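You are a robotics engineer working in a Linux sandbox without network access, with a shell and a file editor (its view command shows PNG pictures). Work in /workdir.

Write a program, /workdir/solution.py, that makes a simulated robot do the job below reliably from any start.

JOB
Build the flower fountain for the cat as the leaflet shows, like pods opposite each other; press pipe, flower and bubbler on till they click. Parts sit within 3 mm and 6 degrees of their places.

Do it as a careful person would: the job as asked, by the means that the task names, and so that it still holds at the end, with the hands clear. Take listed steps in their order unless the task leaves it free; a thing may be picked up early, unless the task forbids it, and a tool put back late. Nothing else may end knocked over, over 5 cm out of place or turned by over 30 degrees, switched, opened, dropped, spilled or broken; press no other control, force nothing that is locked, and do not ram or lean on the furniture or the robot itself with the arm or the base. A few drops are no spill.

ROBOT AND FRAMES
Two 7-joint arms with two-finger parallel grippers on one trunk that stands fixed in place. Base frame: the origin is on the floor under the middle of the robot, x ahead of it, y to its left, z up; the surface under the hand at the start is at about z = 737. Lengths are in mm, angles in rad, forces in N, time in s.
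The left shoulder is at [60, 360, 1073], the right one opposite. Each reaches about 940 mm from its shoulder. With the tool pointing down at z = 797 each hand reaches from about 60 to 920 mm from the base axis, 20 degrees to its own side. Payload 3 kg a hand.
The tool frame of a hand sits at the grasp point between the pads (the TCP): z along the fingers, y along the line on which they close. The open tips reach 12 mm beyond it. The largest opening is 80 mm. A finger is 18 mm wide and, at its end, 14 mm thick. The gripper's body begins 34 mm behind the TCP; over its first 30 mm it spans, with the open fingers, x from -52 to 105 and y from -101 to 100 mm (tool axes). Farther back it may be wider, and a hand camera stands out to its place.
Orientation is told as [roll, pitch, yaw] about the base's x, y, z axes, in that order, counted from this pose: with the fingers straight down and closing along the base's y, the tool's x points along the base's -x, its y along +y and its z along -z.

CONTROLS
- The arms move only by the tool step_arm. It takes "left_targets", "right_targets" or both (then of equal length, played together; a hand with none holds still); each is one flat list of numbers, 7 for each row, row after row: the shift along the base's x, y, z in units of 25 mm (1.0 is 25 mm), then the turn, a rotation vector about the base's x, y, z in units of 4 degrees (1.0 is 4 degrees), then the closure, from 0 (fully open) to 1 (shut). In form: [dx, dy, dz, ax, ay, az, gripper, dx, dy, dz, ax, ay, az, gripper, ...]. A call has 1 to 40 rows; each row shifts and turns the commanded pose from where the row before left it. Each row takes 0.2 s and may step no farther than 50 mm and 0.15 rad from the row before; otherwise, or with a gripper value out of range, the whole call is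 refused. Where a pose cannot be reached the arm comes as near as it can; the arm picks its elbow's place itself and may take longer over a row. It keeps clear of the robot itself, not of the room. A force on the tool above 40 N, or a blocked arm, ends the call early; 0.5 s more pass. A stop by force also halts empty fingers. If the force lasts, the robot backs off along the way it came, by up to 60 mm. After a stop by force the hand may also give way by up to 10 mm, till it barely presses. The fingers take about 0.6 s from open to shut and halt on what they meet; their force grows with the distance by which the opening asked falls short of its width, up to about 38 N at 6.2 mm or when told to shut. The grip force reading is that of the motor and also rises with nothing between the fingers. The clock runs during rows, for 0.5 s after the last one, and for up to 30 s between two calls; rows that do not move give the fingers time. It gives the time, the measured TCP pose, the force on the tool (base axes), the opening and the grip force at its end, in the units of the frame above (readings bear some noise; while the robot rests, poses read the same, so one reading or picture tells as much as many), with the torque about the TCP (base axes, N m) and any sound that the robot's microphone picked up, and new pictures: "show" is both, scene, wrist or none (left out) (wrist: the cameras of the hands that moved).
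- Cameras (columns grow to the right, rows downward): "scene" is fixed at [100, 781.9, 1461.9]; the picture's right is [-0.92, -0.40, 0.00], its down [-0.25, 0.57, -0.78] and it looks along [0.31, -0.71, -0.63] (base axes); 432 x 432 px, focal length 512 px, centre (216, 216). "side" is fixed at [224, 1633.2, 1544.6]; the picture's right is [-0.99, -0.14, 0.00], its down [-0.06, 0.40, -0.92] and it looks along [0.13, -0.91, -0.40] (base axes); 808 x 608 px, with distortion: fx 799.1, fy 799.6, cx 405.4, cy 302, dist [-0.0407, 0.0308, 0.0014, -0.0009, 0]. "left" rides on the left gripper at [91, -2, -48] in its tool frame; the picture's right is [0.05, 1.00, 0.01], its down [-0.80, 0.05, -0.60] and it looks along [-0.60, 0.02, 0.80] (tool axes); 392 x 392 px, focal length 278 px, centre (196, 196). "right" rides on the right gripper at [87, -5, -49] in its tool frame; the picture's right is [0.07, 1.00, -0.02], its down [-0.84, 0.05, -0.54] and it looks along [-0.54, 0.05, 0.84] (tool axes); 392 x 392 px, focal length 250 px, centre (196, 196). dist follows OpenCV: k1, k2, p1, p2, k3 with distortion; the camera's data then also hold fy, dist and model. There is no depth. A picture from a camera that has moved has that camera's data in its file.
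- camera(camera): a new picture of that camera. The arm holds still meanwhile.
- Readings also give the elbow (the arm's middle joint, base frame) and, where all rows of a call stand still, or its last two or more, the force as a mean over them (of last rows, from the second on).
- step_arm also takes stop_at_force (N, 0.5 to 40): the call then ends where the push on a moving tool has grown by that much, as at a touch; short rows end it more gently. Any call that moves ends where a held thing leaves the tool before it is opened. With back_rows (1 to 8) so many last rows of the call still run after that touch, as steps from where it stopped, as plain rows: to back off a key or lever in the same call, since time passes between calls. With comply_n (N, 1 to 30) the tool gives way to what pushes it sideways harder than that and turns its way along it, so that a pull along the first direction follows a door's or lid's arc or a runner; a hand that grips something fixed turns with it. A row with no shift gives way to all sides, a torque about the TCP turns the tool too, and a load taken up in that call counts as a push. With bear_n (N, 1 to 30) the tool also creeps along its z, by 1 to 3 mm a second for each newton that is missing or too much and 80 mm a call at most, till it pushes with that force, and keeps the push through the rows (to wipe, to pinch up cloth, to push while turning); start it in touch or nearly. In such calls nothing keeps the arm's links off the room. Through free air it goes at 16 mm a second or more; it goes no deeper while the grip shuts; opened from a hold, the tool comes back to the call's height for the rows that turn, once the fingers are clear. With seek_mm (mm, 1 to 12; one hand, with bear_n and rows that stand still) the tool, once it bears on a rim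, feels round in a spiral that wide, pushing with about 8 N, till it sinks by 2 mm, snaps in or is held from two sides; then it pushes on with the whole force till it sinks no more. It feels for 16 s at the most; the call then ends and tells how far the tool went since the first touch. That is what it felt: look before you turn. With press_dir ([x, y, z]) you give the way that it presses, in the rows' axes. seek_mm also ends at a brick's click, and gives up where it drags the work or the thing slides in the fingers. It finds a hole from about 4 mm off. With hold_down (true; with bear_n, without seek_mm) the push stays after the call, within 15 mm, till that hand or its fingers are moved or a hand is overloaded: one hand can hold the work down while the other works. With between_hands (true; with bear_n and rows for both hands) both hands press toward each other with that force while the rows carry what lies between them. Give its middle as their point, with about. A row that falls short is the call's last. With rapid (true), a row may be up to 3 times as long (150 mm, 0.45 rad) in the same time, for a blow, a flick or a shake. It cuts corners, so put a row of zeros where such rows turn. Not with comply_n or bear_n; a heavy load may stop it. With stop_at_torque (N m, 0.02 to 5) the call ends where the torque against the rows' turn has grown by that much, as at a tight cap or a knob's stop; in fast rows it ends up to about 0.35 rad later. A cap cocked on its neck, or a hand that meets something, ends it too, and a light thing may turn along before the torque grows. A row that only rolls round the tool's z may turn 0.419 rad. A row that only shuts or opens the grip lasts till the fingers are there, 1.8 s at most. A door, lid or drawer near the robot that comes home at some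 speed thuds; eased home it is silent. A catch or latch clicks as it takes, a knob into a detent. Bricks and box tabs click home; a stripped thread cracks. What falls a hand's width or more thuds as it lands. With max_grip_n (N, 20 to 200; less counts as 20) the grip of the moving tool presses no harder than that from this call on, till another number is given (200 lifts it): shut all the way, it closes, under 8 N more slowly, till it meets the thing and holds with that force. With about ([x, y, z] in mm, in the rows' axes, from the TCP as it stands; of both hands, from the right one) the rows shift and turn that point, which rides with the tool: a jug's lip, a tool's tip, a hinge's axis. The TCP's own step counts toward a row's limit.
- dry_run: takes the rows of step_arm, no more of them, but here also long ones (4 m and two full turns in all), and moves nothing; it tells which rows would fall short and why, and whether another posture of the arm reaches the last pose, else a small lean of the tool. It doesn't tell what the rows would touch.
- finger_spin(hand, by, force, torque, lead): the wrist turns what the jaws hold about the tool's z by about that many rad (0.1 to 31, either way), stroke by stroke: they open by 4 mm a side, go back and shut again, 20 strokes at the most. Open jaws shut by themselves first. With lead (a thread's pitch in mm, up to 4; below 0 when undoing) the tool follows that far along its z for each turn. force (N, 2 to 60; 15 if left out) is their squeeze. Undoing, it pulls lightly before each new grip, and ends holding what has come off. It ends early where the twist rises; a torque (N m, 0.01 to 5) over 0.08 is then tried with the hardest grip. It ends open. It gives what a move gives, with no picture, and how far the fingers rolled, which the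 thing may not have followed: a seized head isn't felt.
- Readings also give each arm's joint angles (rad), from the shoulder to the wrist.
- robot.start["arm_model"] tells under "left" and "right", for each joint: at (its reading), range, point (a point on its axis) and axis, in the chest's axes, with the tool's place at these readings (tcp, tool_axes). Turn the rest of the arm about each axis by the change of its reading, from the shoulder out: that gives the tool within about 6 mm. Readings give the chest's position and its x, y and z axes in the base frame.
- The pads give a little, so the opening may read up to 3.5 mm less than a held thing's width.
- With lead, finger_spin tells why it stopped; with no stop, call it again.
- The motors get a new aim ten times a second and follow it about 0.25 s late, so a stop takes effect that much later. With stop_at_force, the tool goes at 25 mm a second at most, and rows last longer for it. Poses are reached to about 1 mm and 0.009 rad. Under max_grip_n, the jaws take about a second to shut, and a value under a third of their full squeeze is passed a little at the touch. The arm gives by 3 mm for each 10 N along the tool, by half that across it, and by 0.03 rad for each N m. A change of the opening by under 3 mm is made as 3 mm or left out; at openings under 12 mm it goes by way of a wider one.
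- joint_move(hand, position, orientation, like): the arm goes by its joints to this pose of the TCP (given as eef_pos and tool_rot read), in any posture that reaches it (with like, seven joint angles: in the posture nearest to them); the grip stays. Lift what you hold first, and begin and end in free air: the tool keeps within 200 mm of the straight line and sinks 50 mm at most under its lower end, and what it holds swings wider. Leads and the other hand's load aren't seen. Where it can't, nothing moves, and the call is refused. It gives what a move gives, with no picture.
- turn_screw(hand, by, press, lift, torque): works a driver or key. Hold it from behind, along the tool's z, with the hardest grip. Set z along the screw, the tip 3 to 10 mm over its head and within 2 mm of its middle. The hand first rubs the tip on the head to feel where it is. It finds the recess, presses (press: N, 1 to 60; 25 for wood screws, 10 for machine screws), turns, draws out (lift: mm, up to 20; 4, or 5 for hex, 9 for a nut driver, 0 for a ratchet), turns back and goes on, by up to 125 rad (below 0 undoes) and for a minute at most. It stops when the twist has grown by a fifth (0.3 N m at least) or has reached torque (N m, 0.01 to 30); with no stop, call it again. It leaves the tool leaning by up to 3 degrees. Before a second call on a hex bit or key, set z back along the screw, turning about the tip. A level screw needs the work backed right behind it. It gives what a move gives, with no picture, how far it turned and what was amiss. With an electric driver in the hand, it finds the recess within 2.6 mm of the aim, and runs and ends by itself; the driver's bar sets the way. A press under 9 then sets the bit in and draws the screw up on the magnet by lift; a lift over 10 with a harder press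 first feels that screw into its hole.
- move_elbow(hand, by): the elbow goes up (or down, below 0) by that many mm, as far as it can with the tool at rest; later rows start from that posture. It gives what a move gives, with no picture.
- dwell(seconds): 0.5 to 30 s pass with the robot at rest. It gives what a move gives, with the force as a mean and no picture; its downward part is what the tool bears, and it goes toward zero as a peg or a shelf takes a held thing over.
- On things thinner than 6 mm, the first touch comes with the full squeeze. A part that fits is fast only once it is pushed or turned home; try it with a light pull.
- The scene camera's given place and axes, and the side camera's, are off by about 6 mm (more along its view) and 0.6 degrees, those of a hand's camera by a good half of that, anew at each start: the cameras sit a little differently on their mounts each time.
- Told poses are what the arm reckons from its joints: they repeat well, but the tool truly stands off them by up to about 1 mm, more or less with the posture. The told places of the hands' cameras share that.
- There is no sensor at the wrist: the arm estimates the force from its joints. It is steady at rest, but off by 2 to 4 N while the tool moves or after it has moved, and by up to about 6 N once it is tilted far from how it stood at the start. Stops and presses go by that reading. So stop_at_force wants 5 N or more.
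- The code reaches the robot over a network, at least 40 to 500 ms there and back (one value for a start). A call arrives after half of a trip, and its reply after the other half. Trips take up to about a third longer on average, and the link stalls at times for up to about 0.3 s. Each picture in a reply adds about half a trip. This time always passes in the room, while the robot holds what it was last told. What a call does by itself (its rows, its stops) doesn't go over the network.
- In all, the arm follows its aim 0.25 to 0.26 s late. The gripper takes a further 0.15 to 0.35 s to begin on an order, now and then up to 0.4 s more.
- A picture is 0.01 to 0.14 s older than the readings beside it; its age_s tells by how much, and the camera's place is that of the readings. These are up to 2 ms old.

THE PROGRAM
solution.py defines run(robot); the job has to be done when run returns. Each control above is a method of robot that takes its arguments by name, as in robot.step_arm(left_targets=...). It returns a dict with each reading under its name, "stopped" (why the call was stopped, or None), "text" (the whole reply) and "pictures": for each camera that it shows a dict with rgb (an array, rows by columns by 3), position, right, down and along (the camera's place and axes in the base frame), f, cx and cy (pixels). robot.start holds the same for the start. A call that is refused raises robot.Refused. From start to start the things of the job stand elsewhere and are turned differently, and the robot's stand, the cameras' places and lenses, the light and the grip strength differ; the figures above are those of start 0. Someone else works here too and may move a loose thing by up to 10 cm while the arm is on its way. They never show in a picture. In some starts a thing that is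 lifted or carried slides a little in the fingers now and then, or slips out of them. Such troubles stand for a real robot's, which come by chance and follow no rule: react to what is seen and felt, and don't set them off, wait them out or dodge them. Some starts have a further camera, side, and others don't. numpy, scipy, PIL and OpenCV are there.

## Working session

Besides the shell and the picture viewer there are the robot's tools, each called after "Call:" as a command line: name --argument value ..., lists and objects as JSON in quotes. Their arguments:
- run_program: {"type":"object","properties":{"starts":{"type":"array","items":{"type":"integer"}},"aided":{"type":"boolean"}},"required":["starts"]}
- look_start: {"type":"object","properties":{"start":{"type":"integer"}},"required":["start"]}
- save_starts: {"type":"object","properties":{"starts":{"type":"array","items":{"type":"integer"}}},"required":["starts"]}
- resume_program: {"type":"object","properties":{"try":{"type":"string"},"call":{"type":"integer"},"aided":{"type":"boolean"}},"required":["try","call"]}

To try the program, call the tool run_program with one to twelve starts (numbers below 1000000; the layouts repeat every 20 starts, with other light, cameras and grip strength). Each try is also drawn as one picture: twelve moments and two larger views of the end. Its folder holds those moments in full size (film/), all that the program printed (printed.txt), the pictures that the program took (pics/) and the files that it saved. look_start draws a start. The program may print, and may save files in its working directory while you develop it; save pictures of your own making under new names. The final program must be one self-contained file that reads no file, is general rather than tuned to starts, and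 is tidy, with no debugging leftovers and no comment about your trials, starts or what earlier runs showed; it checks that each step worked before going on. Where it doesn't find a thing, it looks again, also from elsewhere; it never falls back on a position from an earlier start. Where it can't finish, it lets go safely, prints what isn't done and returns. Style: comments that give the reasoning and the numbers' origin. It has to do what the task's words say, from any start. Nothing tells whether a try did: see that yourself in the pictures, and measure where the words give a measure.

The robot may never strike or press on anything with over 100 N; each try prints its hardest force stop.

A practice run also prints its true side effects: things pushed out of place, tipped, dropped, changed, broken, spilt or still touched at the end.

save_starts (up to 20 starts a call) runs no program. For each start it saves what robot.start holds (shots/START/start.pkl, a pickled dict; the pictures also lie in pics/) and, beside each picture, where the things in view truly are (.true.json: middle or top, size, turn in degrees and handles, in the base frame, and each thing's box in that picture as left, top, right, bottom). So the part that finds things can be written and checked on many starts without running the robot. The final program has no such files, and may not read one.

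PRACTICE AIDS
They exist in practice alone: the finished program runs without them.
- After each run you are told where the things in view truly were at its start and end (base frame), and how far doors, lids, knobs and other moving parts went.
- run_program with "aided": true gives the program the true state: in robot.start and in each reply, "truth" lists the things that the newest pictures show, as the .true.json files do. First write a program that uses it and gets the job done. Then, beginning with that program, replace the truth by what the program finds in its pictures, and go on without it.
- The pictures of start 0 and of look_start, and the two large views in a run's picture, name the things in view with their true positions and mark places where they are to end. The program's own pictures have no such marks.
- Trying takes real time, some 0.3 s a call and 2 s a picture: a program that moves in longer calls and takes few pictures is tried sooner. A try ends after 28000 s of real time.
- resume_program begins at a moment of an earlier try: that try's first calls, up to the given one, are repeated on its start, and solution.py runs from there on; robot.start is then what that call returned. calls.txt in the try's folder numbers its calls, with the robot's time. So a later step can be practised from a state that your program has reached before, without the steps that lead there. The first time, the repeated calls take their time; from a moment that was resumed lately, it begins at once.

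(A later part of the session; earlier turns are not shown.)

```bash
cd /workdir && cat src/20_vision.py
```

```text
# ------------------------------------------------------------------ vision
# Colour only proposes places. A thing counts as seen, and is measured, where the
# edges of its model fall on edges in the pictures.

def tints(rgb):
    """Warmth, greenness and lightness. They are logarithms, so that a difference
    between two places depends neither on the exposure nor on a colour cast."""
    return np.log(np.maximum(rgb, 0) + 10) @ np.float32([[1, 0, -1], [-1, 2, -1], [1 / 3] * 3]).T


def hidden(points, eye, things):
    """Which of the points have one of the things between them and the eye."""
    rays = unit(eye - points)
    result = np.zeros(len(points), bool)
    for thing in things:
        passing = np.linalg.norm(np.cross(thing.middle - points, rays), axis=1)
        if not (passing < math.hypot(thing.kind.radius, thing.kind.height / 2)).any():
            continue
        starts, ways = moved(np.linalg.inv(thing.pose), points), rays @ thing.pose[:3, :3]
        for faces in thing.kind.faces:
            rates = ways @ faces[:, :3].T + 1e-9
            crossings = -(starts @ faces[:, :3].T + faces[:, 3] + 0.6) / rates    # grazing is free
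            enters = np.where(rates < 0, crossings, 0).max(1)
            result |= np.where(rates > 0, crossings, np.inf).min(1) > np.maximum(enters, 2)
    return result


class View:
    """A picture of a hand's camera."""

    def __init__(self, picture, arm):
        self.arm = arm
        self.told = np.eye(4)
        self.told[:3] = np.transpose([picture[key] for key in ("right", "down", "along", "position")])
        self.focal = picture["f"]
        self.centre = np.array([picture["cx"], picture["cy"]]) - 0.5
        self.rgb = cv2.GaussianBlur(np.float32(picture["rgb"]), (0, 0), 0.6)
        self.hues = tints(cv2.GaussianBlur(self.rgb, (0, 0), 1.0))[..., :2].copy()
        self.size = np.array(self.rgb.shape[1::-1])
        solids = [block(*box) for box in finger_boxes(arm.width)]
        solids = [solid + 2.5 * np.sign(solid - solid.mean(0)) for solid in solids]
        self.fingers = Thing(Kind("fingers", WHITE, solids), arm.pose)

    def halved(self):
        """The picture at half its size, for a rough search."""
        half = copy.copy(self)
        half.rgb, half.hues = cv2.pyrDown(self.rgb), cv2.pyrDown(self.hues)
        half.focal, half.centre, half.size = self.focal / 2, self.centre / 2, self.size // 2
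        return half

    @property
    def pose(self):
        return self.told @ self.arm.mount_error

    @property
    def eye(self):
        return self.pose[:3, 3]

    def pixels(self, points):
        pose = self.pose
        local = (points - pose[:3, 3]) @ pose[:3, :3]
        return self.centre + self.focal * local[..., :2] / np.maximum(local[..., 2:], 5)

    def frames(self, points):
        pixels = self.pixels(points)
        return ((pixels > 4) & (pixels < self.size - 5)).all(-1)

    def mask(self, things):
        mask = np.zeros(self.size[::-1], np.uint8)
        for solid in (solid for thing in things for solid in thing.solids):
            outline = cv2.convexHull(np.int32(self.pixels(solid) * 8))
            cv2.fillConvexPoly(mask, outline, 1, shift=3)
        return mask

    def outline(self, thing):
        """Points 2.5 px apart on the thing's silhouette, and its direction there."""
        points, ways = [], []
        for solid in thing.solids:
            pixels = np.float32(self.pixels(solid))
            order = cv2.convexHull(pixels, clockwise=True, returnPoints=False).ravel()
            order = np.append(order, order[0])
            run = np.append(0, np.cumsum(np.linalg.norm(np.diff(pixels[order], axis=0), axis=1)))
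            stations = np.arange(1, run[-1], max(2.5, run[-1] / 300))
            points.append(np.transpose([np.interp(stations, run, c) for c in solid[order].T]))
            ways.append(unit(np.diff(solid[order], axis=0))[np.searchsorted(run, stations) - 1])
        points, ways = np.vstack(points), np.vstack(ways)
        beside = np.clip(self.pixels(points) + 2 * self.normals(points, ways), 0, self.size - 1)
        columns, rows = np.round(beside).astype(int).T
        outer = self.mask([thing])[rows, columns] == 0
        return points[outer], ways[outer]

    def normals(self, points, ways):
        """Outward normals, in the picture, of edges that run anticlockwise."""
        return unit(self.pixels(points + 0.1 * ways) - self.pixels(points))[:, ::-1] * [-1, 1]

    def edges(self, thing, others):
        """The thing's visible edges: points, normals, and the step in tint from outside to inside."""
        kind = thing.kind
        marks = kind.marks[moved(np.linalg.inv(thing.pose), self.eye)[2] > kind.marks[:, 2] + 15]
        points, ways = moved(thing.pose, marks[:, :3]), marks[:, 3:6] @ thing.pose[:3, :3].T
        steps = marks[:, 6:] * UP
        if kind not in BOWLS:
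            outline, along = self.outline(thing)
            points, ways = np.vstack([points, outline]), np.vstack([ways, along])
            steps = np.vstack([steps, np.tile(unit(np.subtract(kind.tint, WOOD)), (len(outline), 1))])
        seen = self.frames(points)
        seen[seen] = ~hidden(points[seen], self.eye, [thing, self.fingers, *others])
        return points[seen], self.normals(points, ways)[seen], steps[seen]

    def contrast(self, pixels, normals, steps):
        """Across the edge at each pixel (a row of them for each normal): the difference in
        colour, and a grade from 0 to 1 for how clear it is and how like the expected step."""
        def sides(image, distance, interpolation):
            return (cv2.remap(image, np.float32(pixels + side * normals[:, None]), None, interpolation,
                              borderMode=cv2.BORDER_REPLICATE) for side in (-distance, distance))

        inside, outside = sides(self.rgb, 0.8, cv2.INTER_CUBIC)
        difference = np.linalg.norm(inside - outside, axis=-1)
        level = np.linalg.norm(inside + outside, axis=-1) / 2 + 40
        relative = (difference / level) ** 2
        # The cameras blur hue more than lightness, so hue is taken farther from the edge.
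        seen = np.dstack([np.subtract(*sides(self.hues, 2.0, cv2.INTER_LINEAR)),
                          (inside - outside).sum(-1) / level])
        alike = np.einsum("ijk,ik->ij", unit(seen), steps)
        alike[~steps.any(1)] = 1
        # The wood's grain stays under about 5 %.
        return difference, relative / (relative + 0.06 ** 2) * np.clip(0.6 + alike, 0.25, 1)

    def nearest_edges(self, pixels, normals, steps, reach):
        """For each pixel, how far out along its normal the best edge lies, and that edge's grade."""
        offsets = np.arange(-reach - 0.5, reach + 0.6, 0.5)
        difference, grade = self.contrast(
            pixels[:, None] + offsets[:, None] * normals[:, None], normals, steps)
        before, here, after = difference[:, :-2], difference[:, 1:-1], difference[:, 2:]
        grade = grade[:, 1:-1] * (here >= before) * (here > after)
        peaks = offsets[1:-1] + 0.25 * (after - before) / np.maximum(2 * here - before - after, 1e-3)
        merit = grade ** 2 * np.sqrt(here) * np.exp(-0.5 * (offsets[1:-1] / reach) ** 2)
        best = np.arange(len(pixels)), merit.argmax(1)
        return np.clip(peaks[best], -reach, reach), grade[best]


def nudge(change, axes=np.eye(4)):
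    """A small motion: a shift and a rotation vector, both in the given axes."""
    motion = frame(change[:3])
    motion[:3, :3] = Rotation.from_rotvec(change[3:]).as_matrix()
    return axes @ motion @ np.linalg.inv(axes)


class Match:
    """Where one picture has the edges of a thing's model."""

    def __init__(self, view, thing, others, reach, tolerance=None):
        self.view, self.tolerance = view, (tolerance or reach) / 3
        points, self.normals, steps = view.edges(thing, others)
        self.points = moved(np.linalg.inv(thing.pose), points)
        self.offsets = self.grades = np.zeros(0)
        pixels = view.pixels(points)
        if len(pixels):
            self.offsets, self.grades = view.nearest_edges(pixels, self.normals, steps, reach)
        self.found = pixels + self.offsets[:, None] * self.normals

    def misses(self, pose):
        """With the thing in that pose, in px. Large ones are shrunk: they are other things' edges."""
        misses = ((self.view.pixels(moved(pose, self.points)) - self.found) * self.normals).sum(1)
        return self.grades * misses / (1 + (misses / self.tolerance) ** 2) ** 0.3


def support(views, thing, others=()):
    """The share of the thing's edges that the pictures show; 0 if too little of it is in view."""
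    matches = [Match(view, thing, others, 1.5) for view in views]
    grades = np.hstack([[]] + [m.grades / (1 + (m.offsets / 1.3) ** 4) for m in matches])
    return float(grades.sum() / max(len(grades), 20))


def likeliest(views, guesses, others, margin):
    """The guesses come in the order of their likelihood: a later one must fit better by the margin."""
    merits = [support(views, guess, others) - margin * rank for rank, guess in enumerate(guesses)]
    return guesses[np.argmax(merits)]


def fitted(views, thing, spread, others=(), axes=None, reaches=(4, 2.5, 1.5)):
    """The thing, moved till its edges fit. spread: the doubt in each part of a nudge, 0 if fixed."""
    axes = frame(thing.middle) if axes is None else axes
    freedoms = np.diag(spread)[np.flatnonzero(spread)]
    start, change = thing.pose, np.zeros(len(freedoms))
    for reach in reaches:
        matches = [Match(view, thing, others, reach) for view in views]

        def misses(trial):
            pose = nudge(trial @ freedoms, axes) @ start
            return np.hstack([trial] + [match.misses(pose) for match in matches])

        change = least_squares(misses, change, method="lm", xtol=1e-3, ftol=1e-4).x
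        thing = Thing(thing.kind, nudge(change @ freedoms, axes) @ start)
    return thing


def scanned(views, poses, shifts, others=()):
    """Of these poses of a thing, each tried at all these shifts, the one that fits best."""
    best, best_score = poses[0], 0
    for thing in poses:
        total, count = 0, 20
        for view in views:
            points, normals, steps = (a[::len(a) // 90 + 1] for a in view.edges(thing, others))
            if len(points):
                total += view.contrast(view.pixels(points[:, None] + shifts), normals, steps)[1].sum(0)
                count += len(points)
        if np.max(total) / count > best_score:
            best_score = np.max(total) / count
            best = thing.shifted(shifts[np.argmax(total)])
    return best


def spun(thing, step):
    """The thing at every turn about the vertical that looks different, that many mm apart."""
    period = TURN if thing.tilt > 0.1 else TURN / thing.kind.symmetry if thing.kind.symmetry else 0
    size = np.linalg.norm((thing.corners - thing.middle)[:, :2], axis=1).max()
    angles = np.linspace(0, period, max(1, math.ceil(period * min(size, 60) / step)), endpoint=False)
    return [thing.turned(wrapped(angle, period or TURN)) for angle in angles]


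def located(views, thing, within, others=(), doubt_z=0.0):
    """The thing as the pictures have it, up to that far from where it is thought to be."""
    step = 1.5 * math.dist(views[0].eye, thing.middle) / views[0].focal

    def shifts(reach):
        across, heights = (np.linspace(-far, far, 2 * round(far / apart) + 1)
                           for far, apart in ((reach, step), (doubt_z, 3 * step)))
        return block(across, across, heights)

    if thing.kind in BOWLS:         # a rim shows the place at any turn
        thing, within = scanned(views, [thing], shifts(within), others), 4
    thing = scanned(views, spun(thing, 2 * step), shifts(within), others)
    turning = 0.2 if thing.kind.symmetry or thing.tilt > 0.1 else 0
    return fitted(views, thing, (5, 5, doubt_z, 0, 0, turning), others)


def tumbled(views, thing, others):
    """The thing as the pictures have it, whichever way it stands, leans or lies."""
    kind, rough = thing.kind, [view.halved() for view in views]
    tilts = np.linspace(0, 180, 2 * math.ceil(math.hypot(kind.radius, kind.height / 2) / 8) + 1)
    spins = np.degrees(turns(4 if kind.keyed else 2)) / kind.symmetry if kind.symmetry else [0]
    lies = [(tilt, spin) for tilt in tilts[1:] for spin in spins if tilt <= 90 or not kind.reversible]
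    shapes = [resting(kind, np.zeros(3), *lie) for lie in [(0, 0)] + ([] if kind in BOWLS else lies)]
    guesses = [located(rough, shape.shifted(thing.middle - shape.middle), 12, others, 12) for shape in shapes]
    free = (5, 5, 5, 0.3, 0.3, 0.3)
    leaning = [fitted(views, fitted(rough, guess, free, others), free, others) for guess in [thing] + guesses]
    upright = fitted(views, guesses[0], (5, 5, 5, 0, 0, 0.2), others)
    seen = likeliest(views, [upright, likeliest(views, leaning, others, 0)], others, 0.07)
    if kind.reversible and seen.tilt > 90 * DEG:
        seen.pose = seen.pose @ frame(UP * kind.height, pitch=math.pi)
    return seen


def best_views(views, thing, others=(), count=3):
    """The pictures that show most of the thing, the nearest first."""
    corners = thing.corners[::len(thing.corners) // 40 + 1]

    def share(view):
        return np.mean(view.frames(corners) & ~hidden(corners, view.eye, [view.fingers, *others]))

    ranked = [(share(view) - math.dist(view.eye, thing.middle) / 2000, view) for view in views]
    return [view for merit, view in sorted(ranked, key=lambda r: -r[0])[:count] if merit > 0.2]


class Chart:
    """Several pictures laid over each other on level planes, to find a colour in."""
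    CELL = 2.5
    XS, YS = np.arange(200, 1100, CELL), np.arange(-850, 850, CELL)
    WEIGHTS = np.float32([1, 1, 0.5])       # shade changes the lightness most

    def __init__(self, views, table, covered=(), bowl=None):
        """A chart of the table's top without the covered things, or of the inside of a bowl."""
        self.views, self.table, self.layers = views, table, []
        middle = (abs(self.YS) < 650)[:, None] & (abs(self.XS - 680) < 300)
        for view in views:
            free = np.float32(1 - cv2.dilate(view.mask([view.fingers, *covered]), np.ones((5, 5))))
            tint = tints(view.rgb)
            if bowl:
                free *= view.mask([bowl])
                ground = tint[free > 0]
            else:
                seen = self.flattened(view, np.dstack([tint, free]), UP * table)[middle]
                ground = seen[(seen[:, 3] > 0.99) & (seen[:, 0] > 0.28), :3]    # any wood is warm
            if len(ground):
                ground = np.median(ground, axis=0)
                backdrop = np.append(ground[:2], bowl.kind.tint[2] if bowl else 0)
                self.layers.append((view, backdrop, (tint - ground) * self.WEIGHTS, free))
        self.top = np.ones(middle.shape, np.uint8) if bowl else self.table_top()

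    def table_top(self):
        """The hull of the wide patches where all pictures show the table's wood."""
        wooden = self.overlaid([np.float32(np.linalg.norm(steps, axis=-1) < 0.3)
                                for _, _, steps, _ in self.layers], [UP * self.table])
        wooden = cv2.morphologyEx(np.uint8(wooden > 0.8), cv2.MORPH_OPEN, np.ones((15, 15)))
        if wooden.any():
            cv2.fillConvexPoly(wooden, cv2.convexHull(cv2.findNonZero(wooden)), 1)
        return cv2.dilate(wooden, np.ones((15, 15)))

    def flattened(self, view, image, offset):
        """What the image has at that offset from each cell."""
        lens = np.array([[view.focal, 0, view.centre[0]], [0, view.focal, view.centre[1]], [0, 0, 1]])
        cells = np.array([[self.CELL, 0, 0], [0, self.CELL, 0], offset + [self.XS[0], self.YS[0], 0] - view.eye])
        return cv2.warpPerspective(image, lens @ (cells @ view.pose[:3, :3]).T, (len(self.XS), len(self.YS)),
                                   flags=cv2.INTER_LINEAR | cv2.WARP_INVERSE_MAP)

    def overlaid(self, images, offsets):
        """The mean of an image for each picture, at those offsets from each cell."""
        total = np.zeros((len(self.YS), len(self.XS), 2), np.float32)
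        for (view, _, _, free), image in zip(self.layers, images):
            for offset in offsets:
                total += self.flattened(view, np.dstack([image * free, free]), offset)
        return total[..., 0] / np.maximum(total[..., 1], len(offsets))

    def likeness(self, kind, offsets):
        """From 0 to 1, how much of that kind's colour the pictures have at those offsets from each cell."""
        images = []
        for _, backdrop, steps, _ in self.layers:
            step = np.float32(kind.tint - backdrop) * self.WEIGHTS
            along = steps @ step / (step @ step)
            image = np.clip(1.2 * along, 0, 1) * np.clip(3 * unit(steps) @ unit(step) - 1.3, 0, 1)
            if kind is RESIN:       # close to some woods in colour, but speckled
                speckle = cv2.blur(abs(steps[..., 2] - cv2.blur(steps[..., 2], (5, 5))), (3, 3))
                image = np.maximum(image, np.clip(12 * speckle - 0.2, 0, 0.6))
            images.append(image)
        return self.overlaid(images, offsets)

    @staticmethod
    def mean(likeness, stencil):
        return cv2.filter2D(likeness, -1, np.float32(stencil) / stencil.sum())

    def proposals(self, thing, known, count):
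        """The thing, which is given at x = y = 0, at the free places where its colour stands out most."""
        kind = thing.kind
        beads = max(1, round(kind.height / kind.radius / 2))        # the pipe is a string of them
        likeness = self.likeness(
            kind, moved(thing.pose, np.outer((np.arange(beads) + 0.5) / beads, UP * kind.height)))
        # Closing fills in the pods' speckles and the gaps between petals.
        likeness = cv2.morphologyEx(likeness, cv2.MORPH_CLOSE, np.ones((5, 5)))
        size = math.ceil((kind.radius + 10) / self.CELL)
        y, x = np.mgrid[-size:size + 1, -size:size + 1] * self.CELL
        ring = abs(np.hypot(x, y) - kind.radius - 6) < 4
        # The worst side counts, or the border of any large patch would stand out too.
        around = np.max([self.mean(likeness, ring & (side > 0)) for side in (x, -x, y, -y)], axis=0)
        merit = self.mean(likeness, np.clip(kind.radius + 1 - np.hypot(x, y), 0, 4)) - around
        free = self.top.copy()

        def strike_off(point, radius):
            cell = np.round((point[:2] - [self.XS[0], self.YS[0]]) / self.CELL)
            cv2.circle(free, (int(cell[0]), int(cell[1])), round(radius / self.CELL), 0, -1)

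        for other in known:
            strike_off(other.middle, other.kind.radius + 4)
        for _ in range(count):
            _, peak, _, (column, row) = cv2.minMaxLoc(merit, free)
            if peak < 0.05:
                return
            place = np.array([self.XS[column], self.YS[row], 0])
            strike_off(place, max(1.3 * kind.radius, 20))
            yield thing.shifted(place), peak

    def leaflet(self, basin):
        """The leaflet's stand: a white strip with wood before it and, unlike a wall, at both ends."""
        likeness = self.likeness(LEAFLET, [UP * self.table])[::2, ::2]
        y, x = np.mgrid[-50:51, -50:51] * 2 * self.CELL
        xs, ys = np.meshgrid(self.XS[::2] - basin.foot[0], self.YS[::2] - basin.foot[1])
        behind_basin = np.uint8((xs > 0) & (np.hypot(xs, ys) < 420))
        trials = []
        for yaw in np.arange(-45, 46, 2.5) * DEG:       # it faces the robot, to be read
            ahead, aside = x * math.cos(yaw) + y * math.sin(yaw), y * math.cos(yaw) - x * math.sin(yaw)
            strip, before, left, right = (
                self.mean(likeness, (abs(ahead - a) < 12) & (abs(aside - b) < half))
                for a, b, half in ((14, 0, 208), (-14, 0, 208), (10, 230, 18), (10, -230, 18)))
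            _, peak, _, (column, row) = cv2.minMaxLoc(strip - before - 0.4 * (left + right), behind_basin)
            trials.append((peak, frame((self.XS[2 * column], self.YS[2 * row], self.table), yaw)))
        pose = max(trials, key=lambda trial: trial[0])[1]
        shifts = block(np.arange(-8, 9, 2), np.arange(-40, 41, 2), (0,)) @ pose[:3, :3].T
        poses = [Thing(LEAFLET, pose @ frame(yaw=a * DEG)) for a in np.arange(-2, 2.1, 0.5)]
        return fitted(self.views, scanned(self.views, poses, shifts), (9, 9, 0, 0, 0, 0.1))


def calibrate(arm, views, bowls):
    """Finds how the arm's camera truly sits, from pictures of the bowls, above all of the first, taken
    with the hand turned and leant in many ways. Returns the table's height, which comes out with it."""
    doubt = np.array([3, 3, 5, 0.4 * DEG, 0.4 * DEG, 0.4 * DEG])        # as the robot's data say
    sightings = [(view, index, located([view], bowl, 12, doubt_z=8))
                 for index, bowl in enumerate(bowls) for view in best_views(views, bowl, (), len(views))]

    def placed(trial):
        arm.mount_error = nudge(trial[:6] * doubt)
        return [Thing(bowl.kind, bowl.pose @ frame((x, y, trial[6]), turn * DEG))
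                for bowl, (x, y, turn) in zip(bowls, trial[7:].reshape(-1, 3))]

    def misses(trial):
        things = placed(trial)
        return np.hstack([2 * trial[:6], 0.1 * trial[6:]]
                         + [match.misses(things[index].pose) for index, match in matches])

    best = np.zeros(7 + 3 * len(bowls))
    for reach in (12, 4, 2.5, 1.5):
        matches = [(index, Match(view, seen, (), min(reach, 2.5), reach)) for view, index, seen in sightings
                   if reach < 12 or support([view], seen) > 0.7]
        best = least_squares(misses, best, ftol=1e-5).x
        sightings = [(view, index, placed(best)[index]) for view, index, _ in sightings]
    agreed = [support([view], seen) > 0.7 for view, index, seen in sightings if index == 0]
    if sum(agreed) < max(4, 0.7 * len(agreed)):
        arm.mount_error = np.eye(4)
        raise Setback(f"the {arm.name} camera's pictures don't agree with each other")
    return bowls[0].foot[2] + best[6]
```

```bash
cd /workdir && cat src/30_arm.py
```

```text
# ------------------------------------------------------- room for the hand
# A stance is (x, y, z, yaw, pitch) of the TCP. The fingers always close along a
# level line; a positive pitch lifts the camera's side of the hand.

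FINGERS_DOWN = np.diag([-1.0, 1.0, -1.0, 1.0])
FULL_OPENING = 80.0
CAMERA = np.array([89.0, 0.0, -51.0])       # about where a hand's camera is, in tool axes


def tool_pose(stance):
    return frame(stance[:3], stance[3], stance[4]) @ FINGERS_DOWN


def raised(stance, by):
    return np.add(stance, [0, 0, by, 0, 0])


def at_height(stance, z):
    return raised(stance, z - stance[2])


def stance_for(hold, pose):
    """The stance that gives a part this pose, when it has the pose `hold` in tool axes."""
    axes = pose @ np.linalg.inv(hold) @ FINGERS_DOWN
    return np.array([*axes[:3, 3], math.atan2(-axes[0, 1], axes[1, 1]), math.atan2(-axes[2, 0], axes[2, 2])])


def stance_to_see(point, yaw, pitch, distance, inward):
    """Puts the camera that far from the point, which it sees at that angle from the tool's axis."""
    sight = CAMERA + distance * np.array([-math.sin(inward), 0, math.cos(inward)])
    return np.array([*(point - moved(tool_pose([0, 0, 0, yaw, pitch]), sight)), yaw, pitch])


def box_skin(xs, ys, zs, spacing):
    """Points all over the surface of a box."""
    axes = [np.linspace(a, b, math.ceil(abs(b - a) / spacing) + 1) for a, b in (xs, ys, zs)]
    points = block(*axes)
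    return points[((points == points.min(0)) | (points == points.max(0))).any(1)]


# The hand in tool axes, from the robot's data and a picture of it.
HAND_SKIN = np.vstack([
    box_skin((-18, 18), (-102, 102), (-42, -34), 4),        # palm
    box_skin((-23, 23), (-104, 104), (-100, -42), 7),
    box_skin((-53, -23), (-19, 19), (-86, -43), 6),         # box on its back
    box_skin((70, 118), (-22, 22), (-86, -36), 6),          # camera, with the bracket's play
    box_skin((29, 70), (-8, 8), (-100, -72), 6),            # camera stalk
    box_skin((-48, 48), (-92, 92), (-165, -100), 14),       # flange and its grip
    box_skin((-70, 70), (-70, 70), (-290, -165), 20)])      # wrist


def finger_boxes(opening):
    """Each finger: its tip, and its shank, which stands farther out."""
    half = opening / 2
    return [box for side in (-1, 1) for box in (
        ((-9, 9), (side * half, side * (half + 14.5)), (-8, 12)),
        ((-10, 10), (side * (half + 5), side * (half + 21)), (-20, -8)),
        ((-11, 11), (side * (half + 10), side * (half + 27)), (-34, -20)))]


@functools.cache
def hand_skin(*openings):
    fingers = [box_skin(*box, 4) for opening in openings for box in finger_boxes(opening)]
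    return np.vstack([HAND_SKIN] + fingers)


def part_skin(kind):
    """Points on a part's outline and underside, close enough that the pipe can't slip between."""
    return np.vstack([kind.corners * [s, s, 1]
                      for s in np.linspace(0, 1, math.ceil(kind.radius / 10) + 1)])


class Relief:
    """Height map of the table and of what stands on it.

    All things count as solid down to the table, so where the hand is clear, the
    way straight up from there is clear too.
    """
    CELL = 1.5
    ORIGIN = np.array([0.0, -1000.0])
    SHAPE = (1334, 900)         # y, x: more than both arms reach

    def __init__(self, things, table):
        self.grown = {}
        self.heights = np.full(self.SHAPE, table, np.float32)
        solids = [piece for thing in things for piece in self.pieces(thing)]
        for solid in sorted(solids, key=lambda s: s[:, 2].max()):
            cells = np.round((solid[:, :2] - self.ORIGIN) / self.CELL).astype(np.int32)
            cv2.fillConvexPoly(self.heights, cv2.convexHull(cells), float(solid[:, 2].max()))

    @staticmethod
    def pieces(thing):
        if thing.kind is not LEAFLET:
            return thing.solids
        # The slope as stairs, set 8 mm outward for the doubt about its place.
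        return [moved(thing.pose, block((z * 186 / 265 - 12, 205), (-220, 220), (z,)))
                for z in range(5, 275, 5)]

    def lift_needed(self, points, margin):
        """How far the points must rise to keep that margin all round; negative if they do."""
        if margin not in self.grown:
            size = 2 * round(margin / self.CELL) + 1
            disc = cv2.getStructuringElement(cv2.MORPH_ELLIPSE, (size, size))
            self.grown[margin] = cv2.dilate(self.heights, disc)
        cells = np.round((points[:, :2] - self.ORIGIN) / self.CELL).astype(int)
        columns, rows = np.clip(cells, 0, np.array(self.SHAPE[::-1]) - 1).T
        return float((self.grown[margin][rows, columns] - points[:, 2]).max())

    def crowding(self, points):
        """A cost for standing there: 0 with room all round, infinite where it would touch."""
        for margin, over, cost in ((9, 3, 0.0), (6, 2.5, 0.5), (3, 2, 2.0), (1.5, 1, 5.0)):
            if self.lift_needed(points, margin) < -over:
                return cost
        return math.inf


# -------------------------------------------------------------------- arms

class Link:
    """The robot, with its latest readings."""

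    def __init__(self, robot):
        self.robot = robot
        self.readings = robot.start
        self.clicks = 0

    def call(self, control, **arguments):
        try:
            reply = getattr(self.robot, control)(**arguments)
        except self.robot.Refused as refusal:
            raise Setback(f"{control} was refused: {refusal}") from refusal
        if "left_eef_pos" in reply:
            self.readings = reply
        self.clicks += len(re.findall(r"^heard:.*(?:snap|click)", reply["text"], re.MULTILINE))
        return reply


class Arm:
    ROW_MM, ROW_RAD, MOST_ROWS = 25.0, 4 * DEG, 40      # step_arm's units and limit
    # Link lengths, from the points of arm_model: shoulder to elbow, elbow to
    # wrist, and the wrist's offsets along and across the tool's axis.
    UPPER, FORE, WRIST_BACK, WRIST_ASIDE = 326.6, 392.8, 207.0, 88.0
    FORE_KINK = 0.212           # the forearm's roll axis dips this far under its line

    def __init__(self, link, name):
        self.link, self.name = link, name
        self.side = 1 if name == "left" else -1
        start = link.robot.start
        model = start["arm_model"][name]
        self.shoulder = np.add(start["chest position"], model["point"][0])
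        self.twist_range = sorted(self.side * limit for limit in model["range"][6])
        self.opening = FULL_OPENING     # as last told
        self.mount_error = np.eye(4)    # of its camera, found by calibration
        self.held = None                # a Thing, with its pose in tool axes
        self.held_width = 0.0

    def reading(self, name):
        return self.link.readings[f"{self.name}_{name}"]

    @property
    def pose(self):
        pose = frame(self.reading("eef_pos"))
        pose[:3, :3] = Rotation.from_euler("xyz", self.reading("tool_rot")).as_matrix()
        return pose @ FINGERS_DOWN

    @property
    def stance(self):
        _, pitch, yaw = self.reading("tool_rot")
        return np.array([*self.reading("eef_pos"), yaw, pitch])

    @property
    def width(self):
        return self.reading("width")

    @property
    def load(self):
        """The held part, in the base frame."""
        return Thing(self.held.kind, self.pose @ self.held.pose)

    def skin(self):
        """Points on the hand and on what it holds, in tool axes."""
        if self.held is None:
            return hand_skin(round(max(self.width, self.opening)))
        return np.vstack([hand_skin(round(self.width)), moved(self.held.pose, part_skin(self.held.kind))])

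    def bearing(self, point):
        return math.atan2(point[1] - self.shoulder[1], point[0] - self.shoulder[0])

    def polar(self, stance):
        """Bearing and distance from the shoulder, height, twist within the wrist's range, pitch."""
        bearing, middle = self.bearing(stance), np.mean(self.twist_range)
        return np.array([bearing, math.dist(stance[:2], self.shoulder[:2]), stance[2],
                         middle + wrapped(stance[3] - bearing - middle), stance[4]])

    def at_radius(self, stance, radius):
        return np.array([*(self.shoulder + radius * heading(self.bearing(stance)))[:2], *stance[2:]])

    def path(self, start, end, step_mm, step_rad):
        """Stances from start to end on an arc round the shoulder, which stays in reach."""
        a, b = self.polar(start), self.polar(end)
        change = b - a
        length = np.linalg.norm(change[:3] * [max(a[1], b[1]), 1, 1])
        angle = math.hypot(change[0] + change[3], change[4])
        count = max(1, math.ceil(length / step_mm), math.ceil(angle / step_rad))
        return [np.array([*(self.shoulder + radius * heading(bearing))[:2], z, bearing + twist, pitch])
                for bearing, radius, z, twist, pitch in np.linspace(a, b, count + 1)[1:]]

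    def strain(self, stance):
        """A cost for nearness to the joints' limits with the elbow up; infinite out of reach."""
        pose = tool_pose(stance)
        fingers, outward = pose[:3, 2], heading(self.bearing(stance))
        across = unit(outward - fingers * (outward @ fingers))
        offset = across
        for _ in range(3):      # the wrist's offset follows the forearm, and the forearm the wrist
            wrist = pose[:3, 3] - self.WRIST_BACK * fingers - self.WRIST_ASIDE * offset - self.shoulder
            span = np.linalg.norm(wrist)
            cosine = (self.FORE ** 2 + span ** 2 - self.UPPER ** 2) / (2 * self.FORE * span)
            slope = math.asin(wrist[2] / span) - math.acos(np.clip(cosine, -1, 1)) - self.FORE_KINK
            forearm = math.cos(slope) * unit(wrist * [1, 1, 0]) + math.sin(slope) * UP
            bend = forearm @ across
            offset = unit(forearm - fingers * (forearm @ fingers) + across * max(0, 0.5 - bend))
        middle = np.mean(self.twist_range)
        twist = self.polar(stance)[3] + math.asin(np.clip(np.cross(across, offset) @ fingers, -1, 1))
        spare = [(self.UPPER + self.FORE - 6 - span) / 45,      # stretched
                 (span - 222) / 40,                             # folded: the elbow stops at 213 mm
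                 (bend + 0.35) / 0.6,                           # wrist straight, then bent backward
                 (np.ptp(self.twist_range) / 2 - 0.08 - abs(twist - middle)) / 0.4]
        if min(spare) < 0:
            return math.inf
        return 3 * sum(max(0.0, 1 - s) ** 2 for s in spare)

    def rows(self, stances):
        rows, last = [], self.pose
        for pose in map(tool_pose, stances):
            turn = Rotation.from_matrix(pose[:3, :3] @ last[:3, :3].T).as_rotvec()
            rows.append([*(pose[:3, 3] - last[:3, 3]) / self.ROW_MM, *turn / self.ROW_RAD])
            last = pose
        return rows

    def targets(self, rows):
        closure = float(np.clip(1 - self.opening / FULL_OPENING, 0, 1))
        return {f"{self.name}_targets": [float(v) for row in rows for v in (*row, closure)]}

    def step(self, rows, **options):
        reply = self.link.call("step_arm", **self.targets(rows), **options)
        if self.held and ("left the tool" in str(reply["stopped"]) or self.width < self.held_width / 2):
            part, self.held = self.load, None
            raise Setback(f"the {part.kind.name} slipped out of the fingers", upset=part)
        return reply

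    def stay(self, rows=2, **options):
        return self.step([[0] * 6] * rows, **options)

    def reaches(self, stops):
        """Whether the robot says that it can go through these stances from where it is."""
        stances = [self.stance]
        for stop in stops:
            stances += self.path(stances[-1], stop, 200, 0.7)
        reply = self.link.call("dry_run", **self.targets(self.rows(stances[1:])[:self.MOST_ROWS]))
        return "fall short" not in reply["text"]

    def go(self, stops, step_mm=45.0):
        """Moves through free air, resting for a row at each stop so that no corner is cut."""
        stances = [self.stance]
        for stop in stops:
            stances += self.path(stances[-1], stop, step_mm, 0.14) + [stop]
        stances = stances[1:-1]
        for first in range(0, len(stances), self.MOST_ROWS):
            leg = stances[first:first + self.MOST_ROWS]
            reply = self.step(self.rows(leg))
            if reply["stopped"] or math.dist(self.stance[:3], leg[-1][:3]) > 6:
                raise Setback(f"the {self.name} arm fell short: {reply['stopped'] or 'out of reach'}")

    def settle(self, stance, point=np.zeros(3)):
        """Nudges the hand till a point that rides with it is where the stance puts it."""
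        goal = moved(tool_pose(stance), point)
        for _ in range(4):
            miss = goal - moved(self.pose, point)
            if np.linalg.norm(miss[:2]) < 0.35:     # about the least step that the joints take
                return
            self.step([[*miss / self.ROW_MM, 0, 0, 0]])

    def feel_down(self, height):
        """Lowers the TCP slowly to that height; tells whether it touched something first."""
        drop = self.stance[2] - height
        count = int(np.clip(math.ceil(drop / 3), 1, self.MOST_ROWS))
        row = [0, 0, -drop / count / self.ROW_MM, 0, 0, 0]
        return bool(self.step([row] * count, stop_at_force=7)["stopped"])   # the reading errs by 4 N

    def press(self, force, **options):
        self.stay(4, bear_n=force, press_dir=[0, 0, -1], **options)

    def shut(self, force):
        self.opening = 0.0
        self.stay(2, max_grip_n=force)

    def let_go(self, opening):
        if self.reading("contact_force")[2] > 6:    # or the arm would spring down as the fingers open
            self.press(2)
        self.held, self.opening = None, opening
        self.stay(1)

    def view(self):
        return View(self.link.call("camera", camera=self.name)["pictures"][self.name], self)
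```

```bash
cd /workdir && cat src/40_bench.py
```

```text
# --------------------------------------------------- what is on the table

class Bench:
    """What is known of the table and the things on it."""
    # The least mistakable colours first: what has been found is ruled out for the rest.
    SEARCH_ORDER = [FOAM, COLLAR, FLOWER, CHARCOAL, PUMP, BUBBLER, RESIN, PIPE]

    def __init__(self):
        self.table = 737.0      # nominal, till the cameras have measured it
        self.fountain = []      # the basin, then the parts that are built in
        self.loose = []
        self.scenery = []       # the leaflet
        self.upset = {}         # by kind: where a part may have fallen over, or into a bowl
        self.mirages = []       # finds that a close look did not bear out
        self.extent = None      # hull of the things as first laid out: surely table

    def things(self, but=None):
        return [thing for thing in self.fountain + self.loose + self.scenery if thing is not but]

    def relief(self, but=None):
        return Relief(self.things(but), self.table)

    def built(self, *kinds):
        return [thing for thing in self.fountain if thing.kind in kinds]

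    @property
    def steps_left(self):
        return STEPS[max(0, len(self.fountain) - 1):]

    @property
    def guide(self):
        """The part that centres the next one, if that goes on the fountain's axis."""
        return self.built(BASIN, PIPE, FLOWER)[-1]

    def seat(self, turn=0.0):
        """The next part as it is to sit. The pods alternate round the carrier, so like faces like."""
        kind, basin = self.steps_left[0], self.fountain[0]
        if kind is FOAM:
            place = moved(basin.pose, FOAM_BAY * heading(math.pi * len(self.built(FOAM))))
        elif kind in (CHARCOAL, RESIN):
            place = moved(self.built(CARRIER)[0].pose, CUPS[len(self.built(CHARCOAL, RESIN))])
        else:
            place = self.guide.foot
        return Thing(kind, frame((*place[:2], self.table + kind.seat), basin.yaw + turn))

    def seat_turns(self):
        """The turns at which the next part looks as in the leaflet; the basin has two fronts."""
        count = self.steps_left[0].symmetry or 24
        return turns(count * (1 + count % 2))

    def free_spots(self, kind):
        """Bare places on the table with room for such a part, the handiest for both arms first."""
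        relief, footprint = self.relief(), part_skin(kind) * [1, 1, 0]
        spots = [spot for spot in block(range(330, 800, 30), range(-510, 511, 30), (self.table,))
                 if cv2.pointPolygonTest(self.extent, tuple(spot[:2]), True) > 15
                 and relief.lift_needed(footprint + spot, 24) < 1]
        # Someone may have moved the fountain by 100 mm since it was last seen.
        return sorted(spots, key=lambda spot: math.dist(spot[:2], (480, 0))
                      + 150 * (relief.lift_needed(footprint + spot, 45) > 1)
                      + 150 * (math.dist(spot, self.fountain[0].foot) < BASIN.radius + 110 + kind.radius))

    def shift_fountain(self, bowl):
        """Moves the whole fountain to where its top bowl is seen."""
        motion = bowl.pose @ np.linalg.inv(self.built(*BOWLS)[-1].pose)
        for thing in self.fountain:
            thing.pose = motion @ thing.pose

    def sight_fountain(self, view):
        """Measures the fountain in a close picture: it stands loose and creeps as parts go in."""
        bowl, guide = self.built(*BOWLS)[-1], self.guide
        seen = located([view], bowl, 12, self.things(bowl))
        if support([view], seen, self.things(bowl)) < 0.55:
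            raise Setback("the fountain is not where it was")
        self.shift_fountain(seen)
        if guide is not bowl:
            seen = fitted([view], guide, (2, 2, 0, 0, 0, 0), self.things(guide))
            if math.dist(seen.foot[:2], bowl.foot[:2]) < 2.5:       # the fits leave no more play
                guide.pose = seen.pose

    def find_bowl(self, chart, kind, heights):
        built = self.built(kind)
        shapes = [Thing(kind, frame(UP * (self.table + z), built[0].yaw if built else 0)) for z in heights]
        best, best_support = None, 0.5      # the parts in a bowl hide and shade many of its edges
        for proposal in built + [found for shape in shapes for found, _ in chart.proposals(shape, (), 6)]:
            others = [part.shifted(proposal.foot - bowl.foot) for bowl in built
                      for part in self.fountain if part.kind not in BOWLS]
            for view in best_views(chart.views, proposal, count=2):
                seen = located([view], proposal, 20, others, doubt_z=10)
                if kind in self.upset and not built:        # it may lie askew on a small part
                    seen = fitted([view], seen, (5, 5, 5, 0.2, 0.2, 0.2), reaches=(9, 6, 4, 2.5, 1.5))
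                if support([view], seen, others) > best_support:
                    best, best_support = seen, support([view], seen, others)
                if best_support > 0.85:
                    return best
        if kind in self.upset and not built:
            views = best_views(chart.views, resting(kind, np.append(self.upset[kind][:2], self.table)), count=2)
            seen = self.leaning_bowl(views, kind)
            if support(views, seen, self.fountain) > best_support:
                return seen
        return best

    def leaning_bowl(self, views, kind):
        """The bowl, taken to have fallen with its underside on the fountain's rim."""
        top, rough, guesses = self.built(*BOWLS)[-1], [view.halved() for view in views], []
        for way, tilt in itertools.product(turns(30), np.radians(range(10, 61, 7))):
            slope = frame(top.foot + UP * top.kind.height + top.kind.radius * heading(way), way, tilt)
            slides = block(np.arange(-60, 86, 3), (-6, -3, 0, 3, 6), (0,)) @ slope[:3, :3].T
            guesses.append(scanned(rough, [Thing(kind, slope)], slides))
        guesses.sort(key=lambda guess: -support(rough, guess))
        free = (5, 5, 5, 0.2, 0.2, 0.2)
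        seen = likeliest(rough, [fitted(rough, guess, free) for guess in guesses[:8]], (), 0)
        poses = [Thing(kind, seen.pose @ frame(yaw=a)) for a in np.arange(0, TURN / kind.symmetry, 0.03)]
        return fitted(views, scanned(views, poses, np.zeros((1, 3))), free, self.fountain)

    def find_bowls(self, views):
        chart = Chart(views, self.table)
        top = (self.built(*BOWLS) or [Thing(BASIN, frame())])[-1]
        seen = self.find_bowl(chart, top.kind, [top.kind.seat])
        if seen is None:
            raise Setback(f"the {top.kind.name} is not to be seen")
        self.fountain = self.fountain or [top]
        seen = seen.shifted(UP * (self.table + top.kind.seat - seen.foot[2]))
        self.shift_fountain(located(best_views(views, seen), seen, 8))
        # A part that fell may have landed in its seat.
        bowls = [self.find_bowl(chart, kind, [0, kind.seat] if kind in self.upset else [0])
                 for kind in self.steps_left if kind in BOWLS]
        self.loose = [bowl for bowl in bowls if bowl]
        self.scenery = [Chart(views, self.table, self.fountain + self.loose).leaflet(self.fountain[0])]

    def proposals(self, chart, kind):
        """Likely poses of a small part, each with how well its colour stands out there."""
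        known = [thing for thing in self.loose if thing.kind not in BOWLS]
        if kind not in self.upset:
            floor = self.table + PIPE_PLATE * (kind is PIPE)
            yield from chart.proposals(resting(kind, UP * floor), known, 5)
            return
        floors = [(chart, self.table)]
        for bowl in self.built(*BOWLS)[-1:] + [thing for thing in self.loose if thing.kind in BOWLS]:
            above = [part for part in self.fountain
                     if part.kind not in BOWLS and part.middle[2] > bowl.foot[2]]
            floors.append((Chart(best_views(chart.views, bowl), self.table, above, bowl), bowl.foot[2] + 10))
        if kind is self.steps_left[0]:
            yield from floors[1][0].proposals(resting(kind, UP * (self.table + kind.seat)), known, 1)
        for chart, floor in floors:
            shapes = [resting(kind, UP * floor, tilt) for tilt in (0, kind.fallen)]
            if kind is PIPE:        # so long that its direction matters even for its colour
                shapes += [shapes[1].turned(angle / 2) for angle in turns(8)[1:]]
            found = [proposal for shape in shapes for proposal in chart.proposals(shape, known, 3)]
            yield from sorted(found, key=lambda proposal: -proposal[1])[:6]

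    def find_small_part(self, chart, kind, large):
        finds = []
        for proposal, peak in self.proposals(chart, kind):
            nearest = best_views(chart.views, proposal, large, 2)
            if nearest:
                seen = located(nearest, proposal, 8, large, 6 * (kind is PIPE or kind in self.upset))
                merit = support(nearest, seen, large) + peak
                if merit > 0.8 and not any(mirage.kind is kind and math.dist(mirage.middle, seen.middle) < 15
                                           for mirage in self.mirages):
                    rolled = math.dist(self.upset.get(kind, seen.middle)[:2], seen.middle[:2])
                    finds.append((merit - min(rolled / 1000, 0.3), seen))
        return max(finds, key=lambda find: find[0])[1] if finds else None

    def find_small_parts(self, views):
        self.loose = [thing for thing in self.loose if thing.kind in BOWLS]
        large = self.things()
        chart = Chart(views, self.table, large)
        wanted = [kind for kind in self.steps_left if kind not in BOWLS]
        for kind in sorted(wanted, key=lambda k: (k in self.upset, self.SEARCH_ORDER.index(k))):
            part = self.find_small_part(chart, kind, large)
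            if part:
                self.loose.append(part)
        if self.extent is None:
            self.extent = cv2.convexHull(np.float32([thing.foot[:2] for thing in self.things()]))
```

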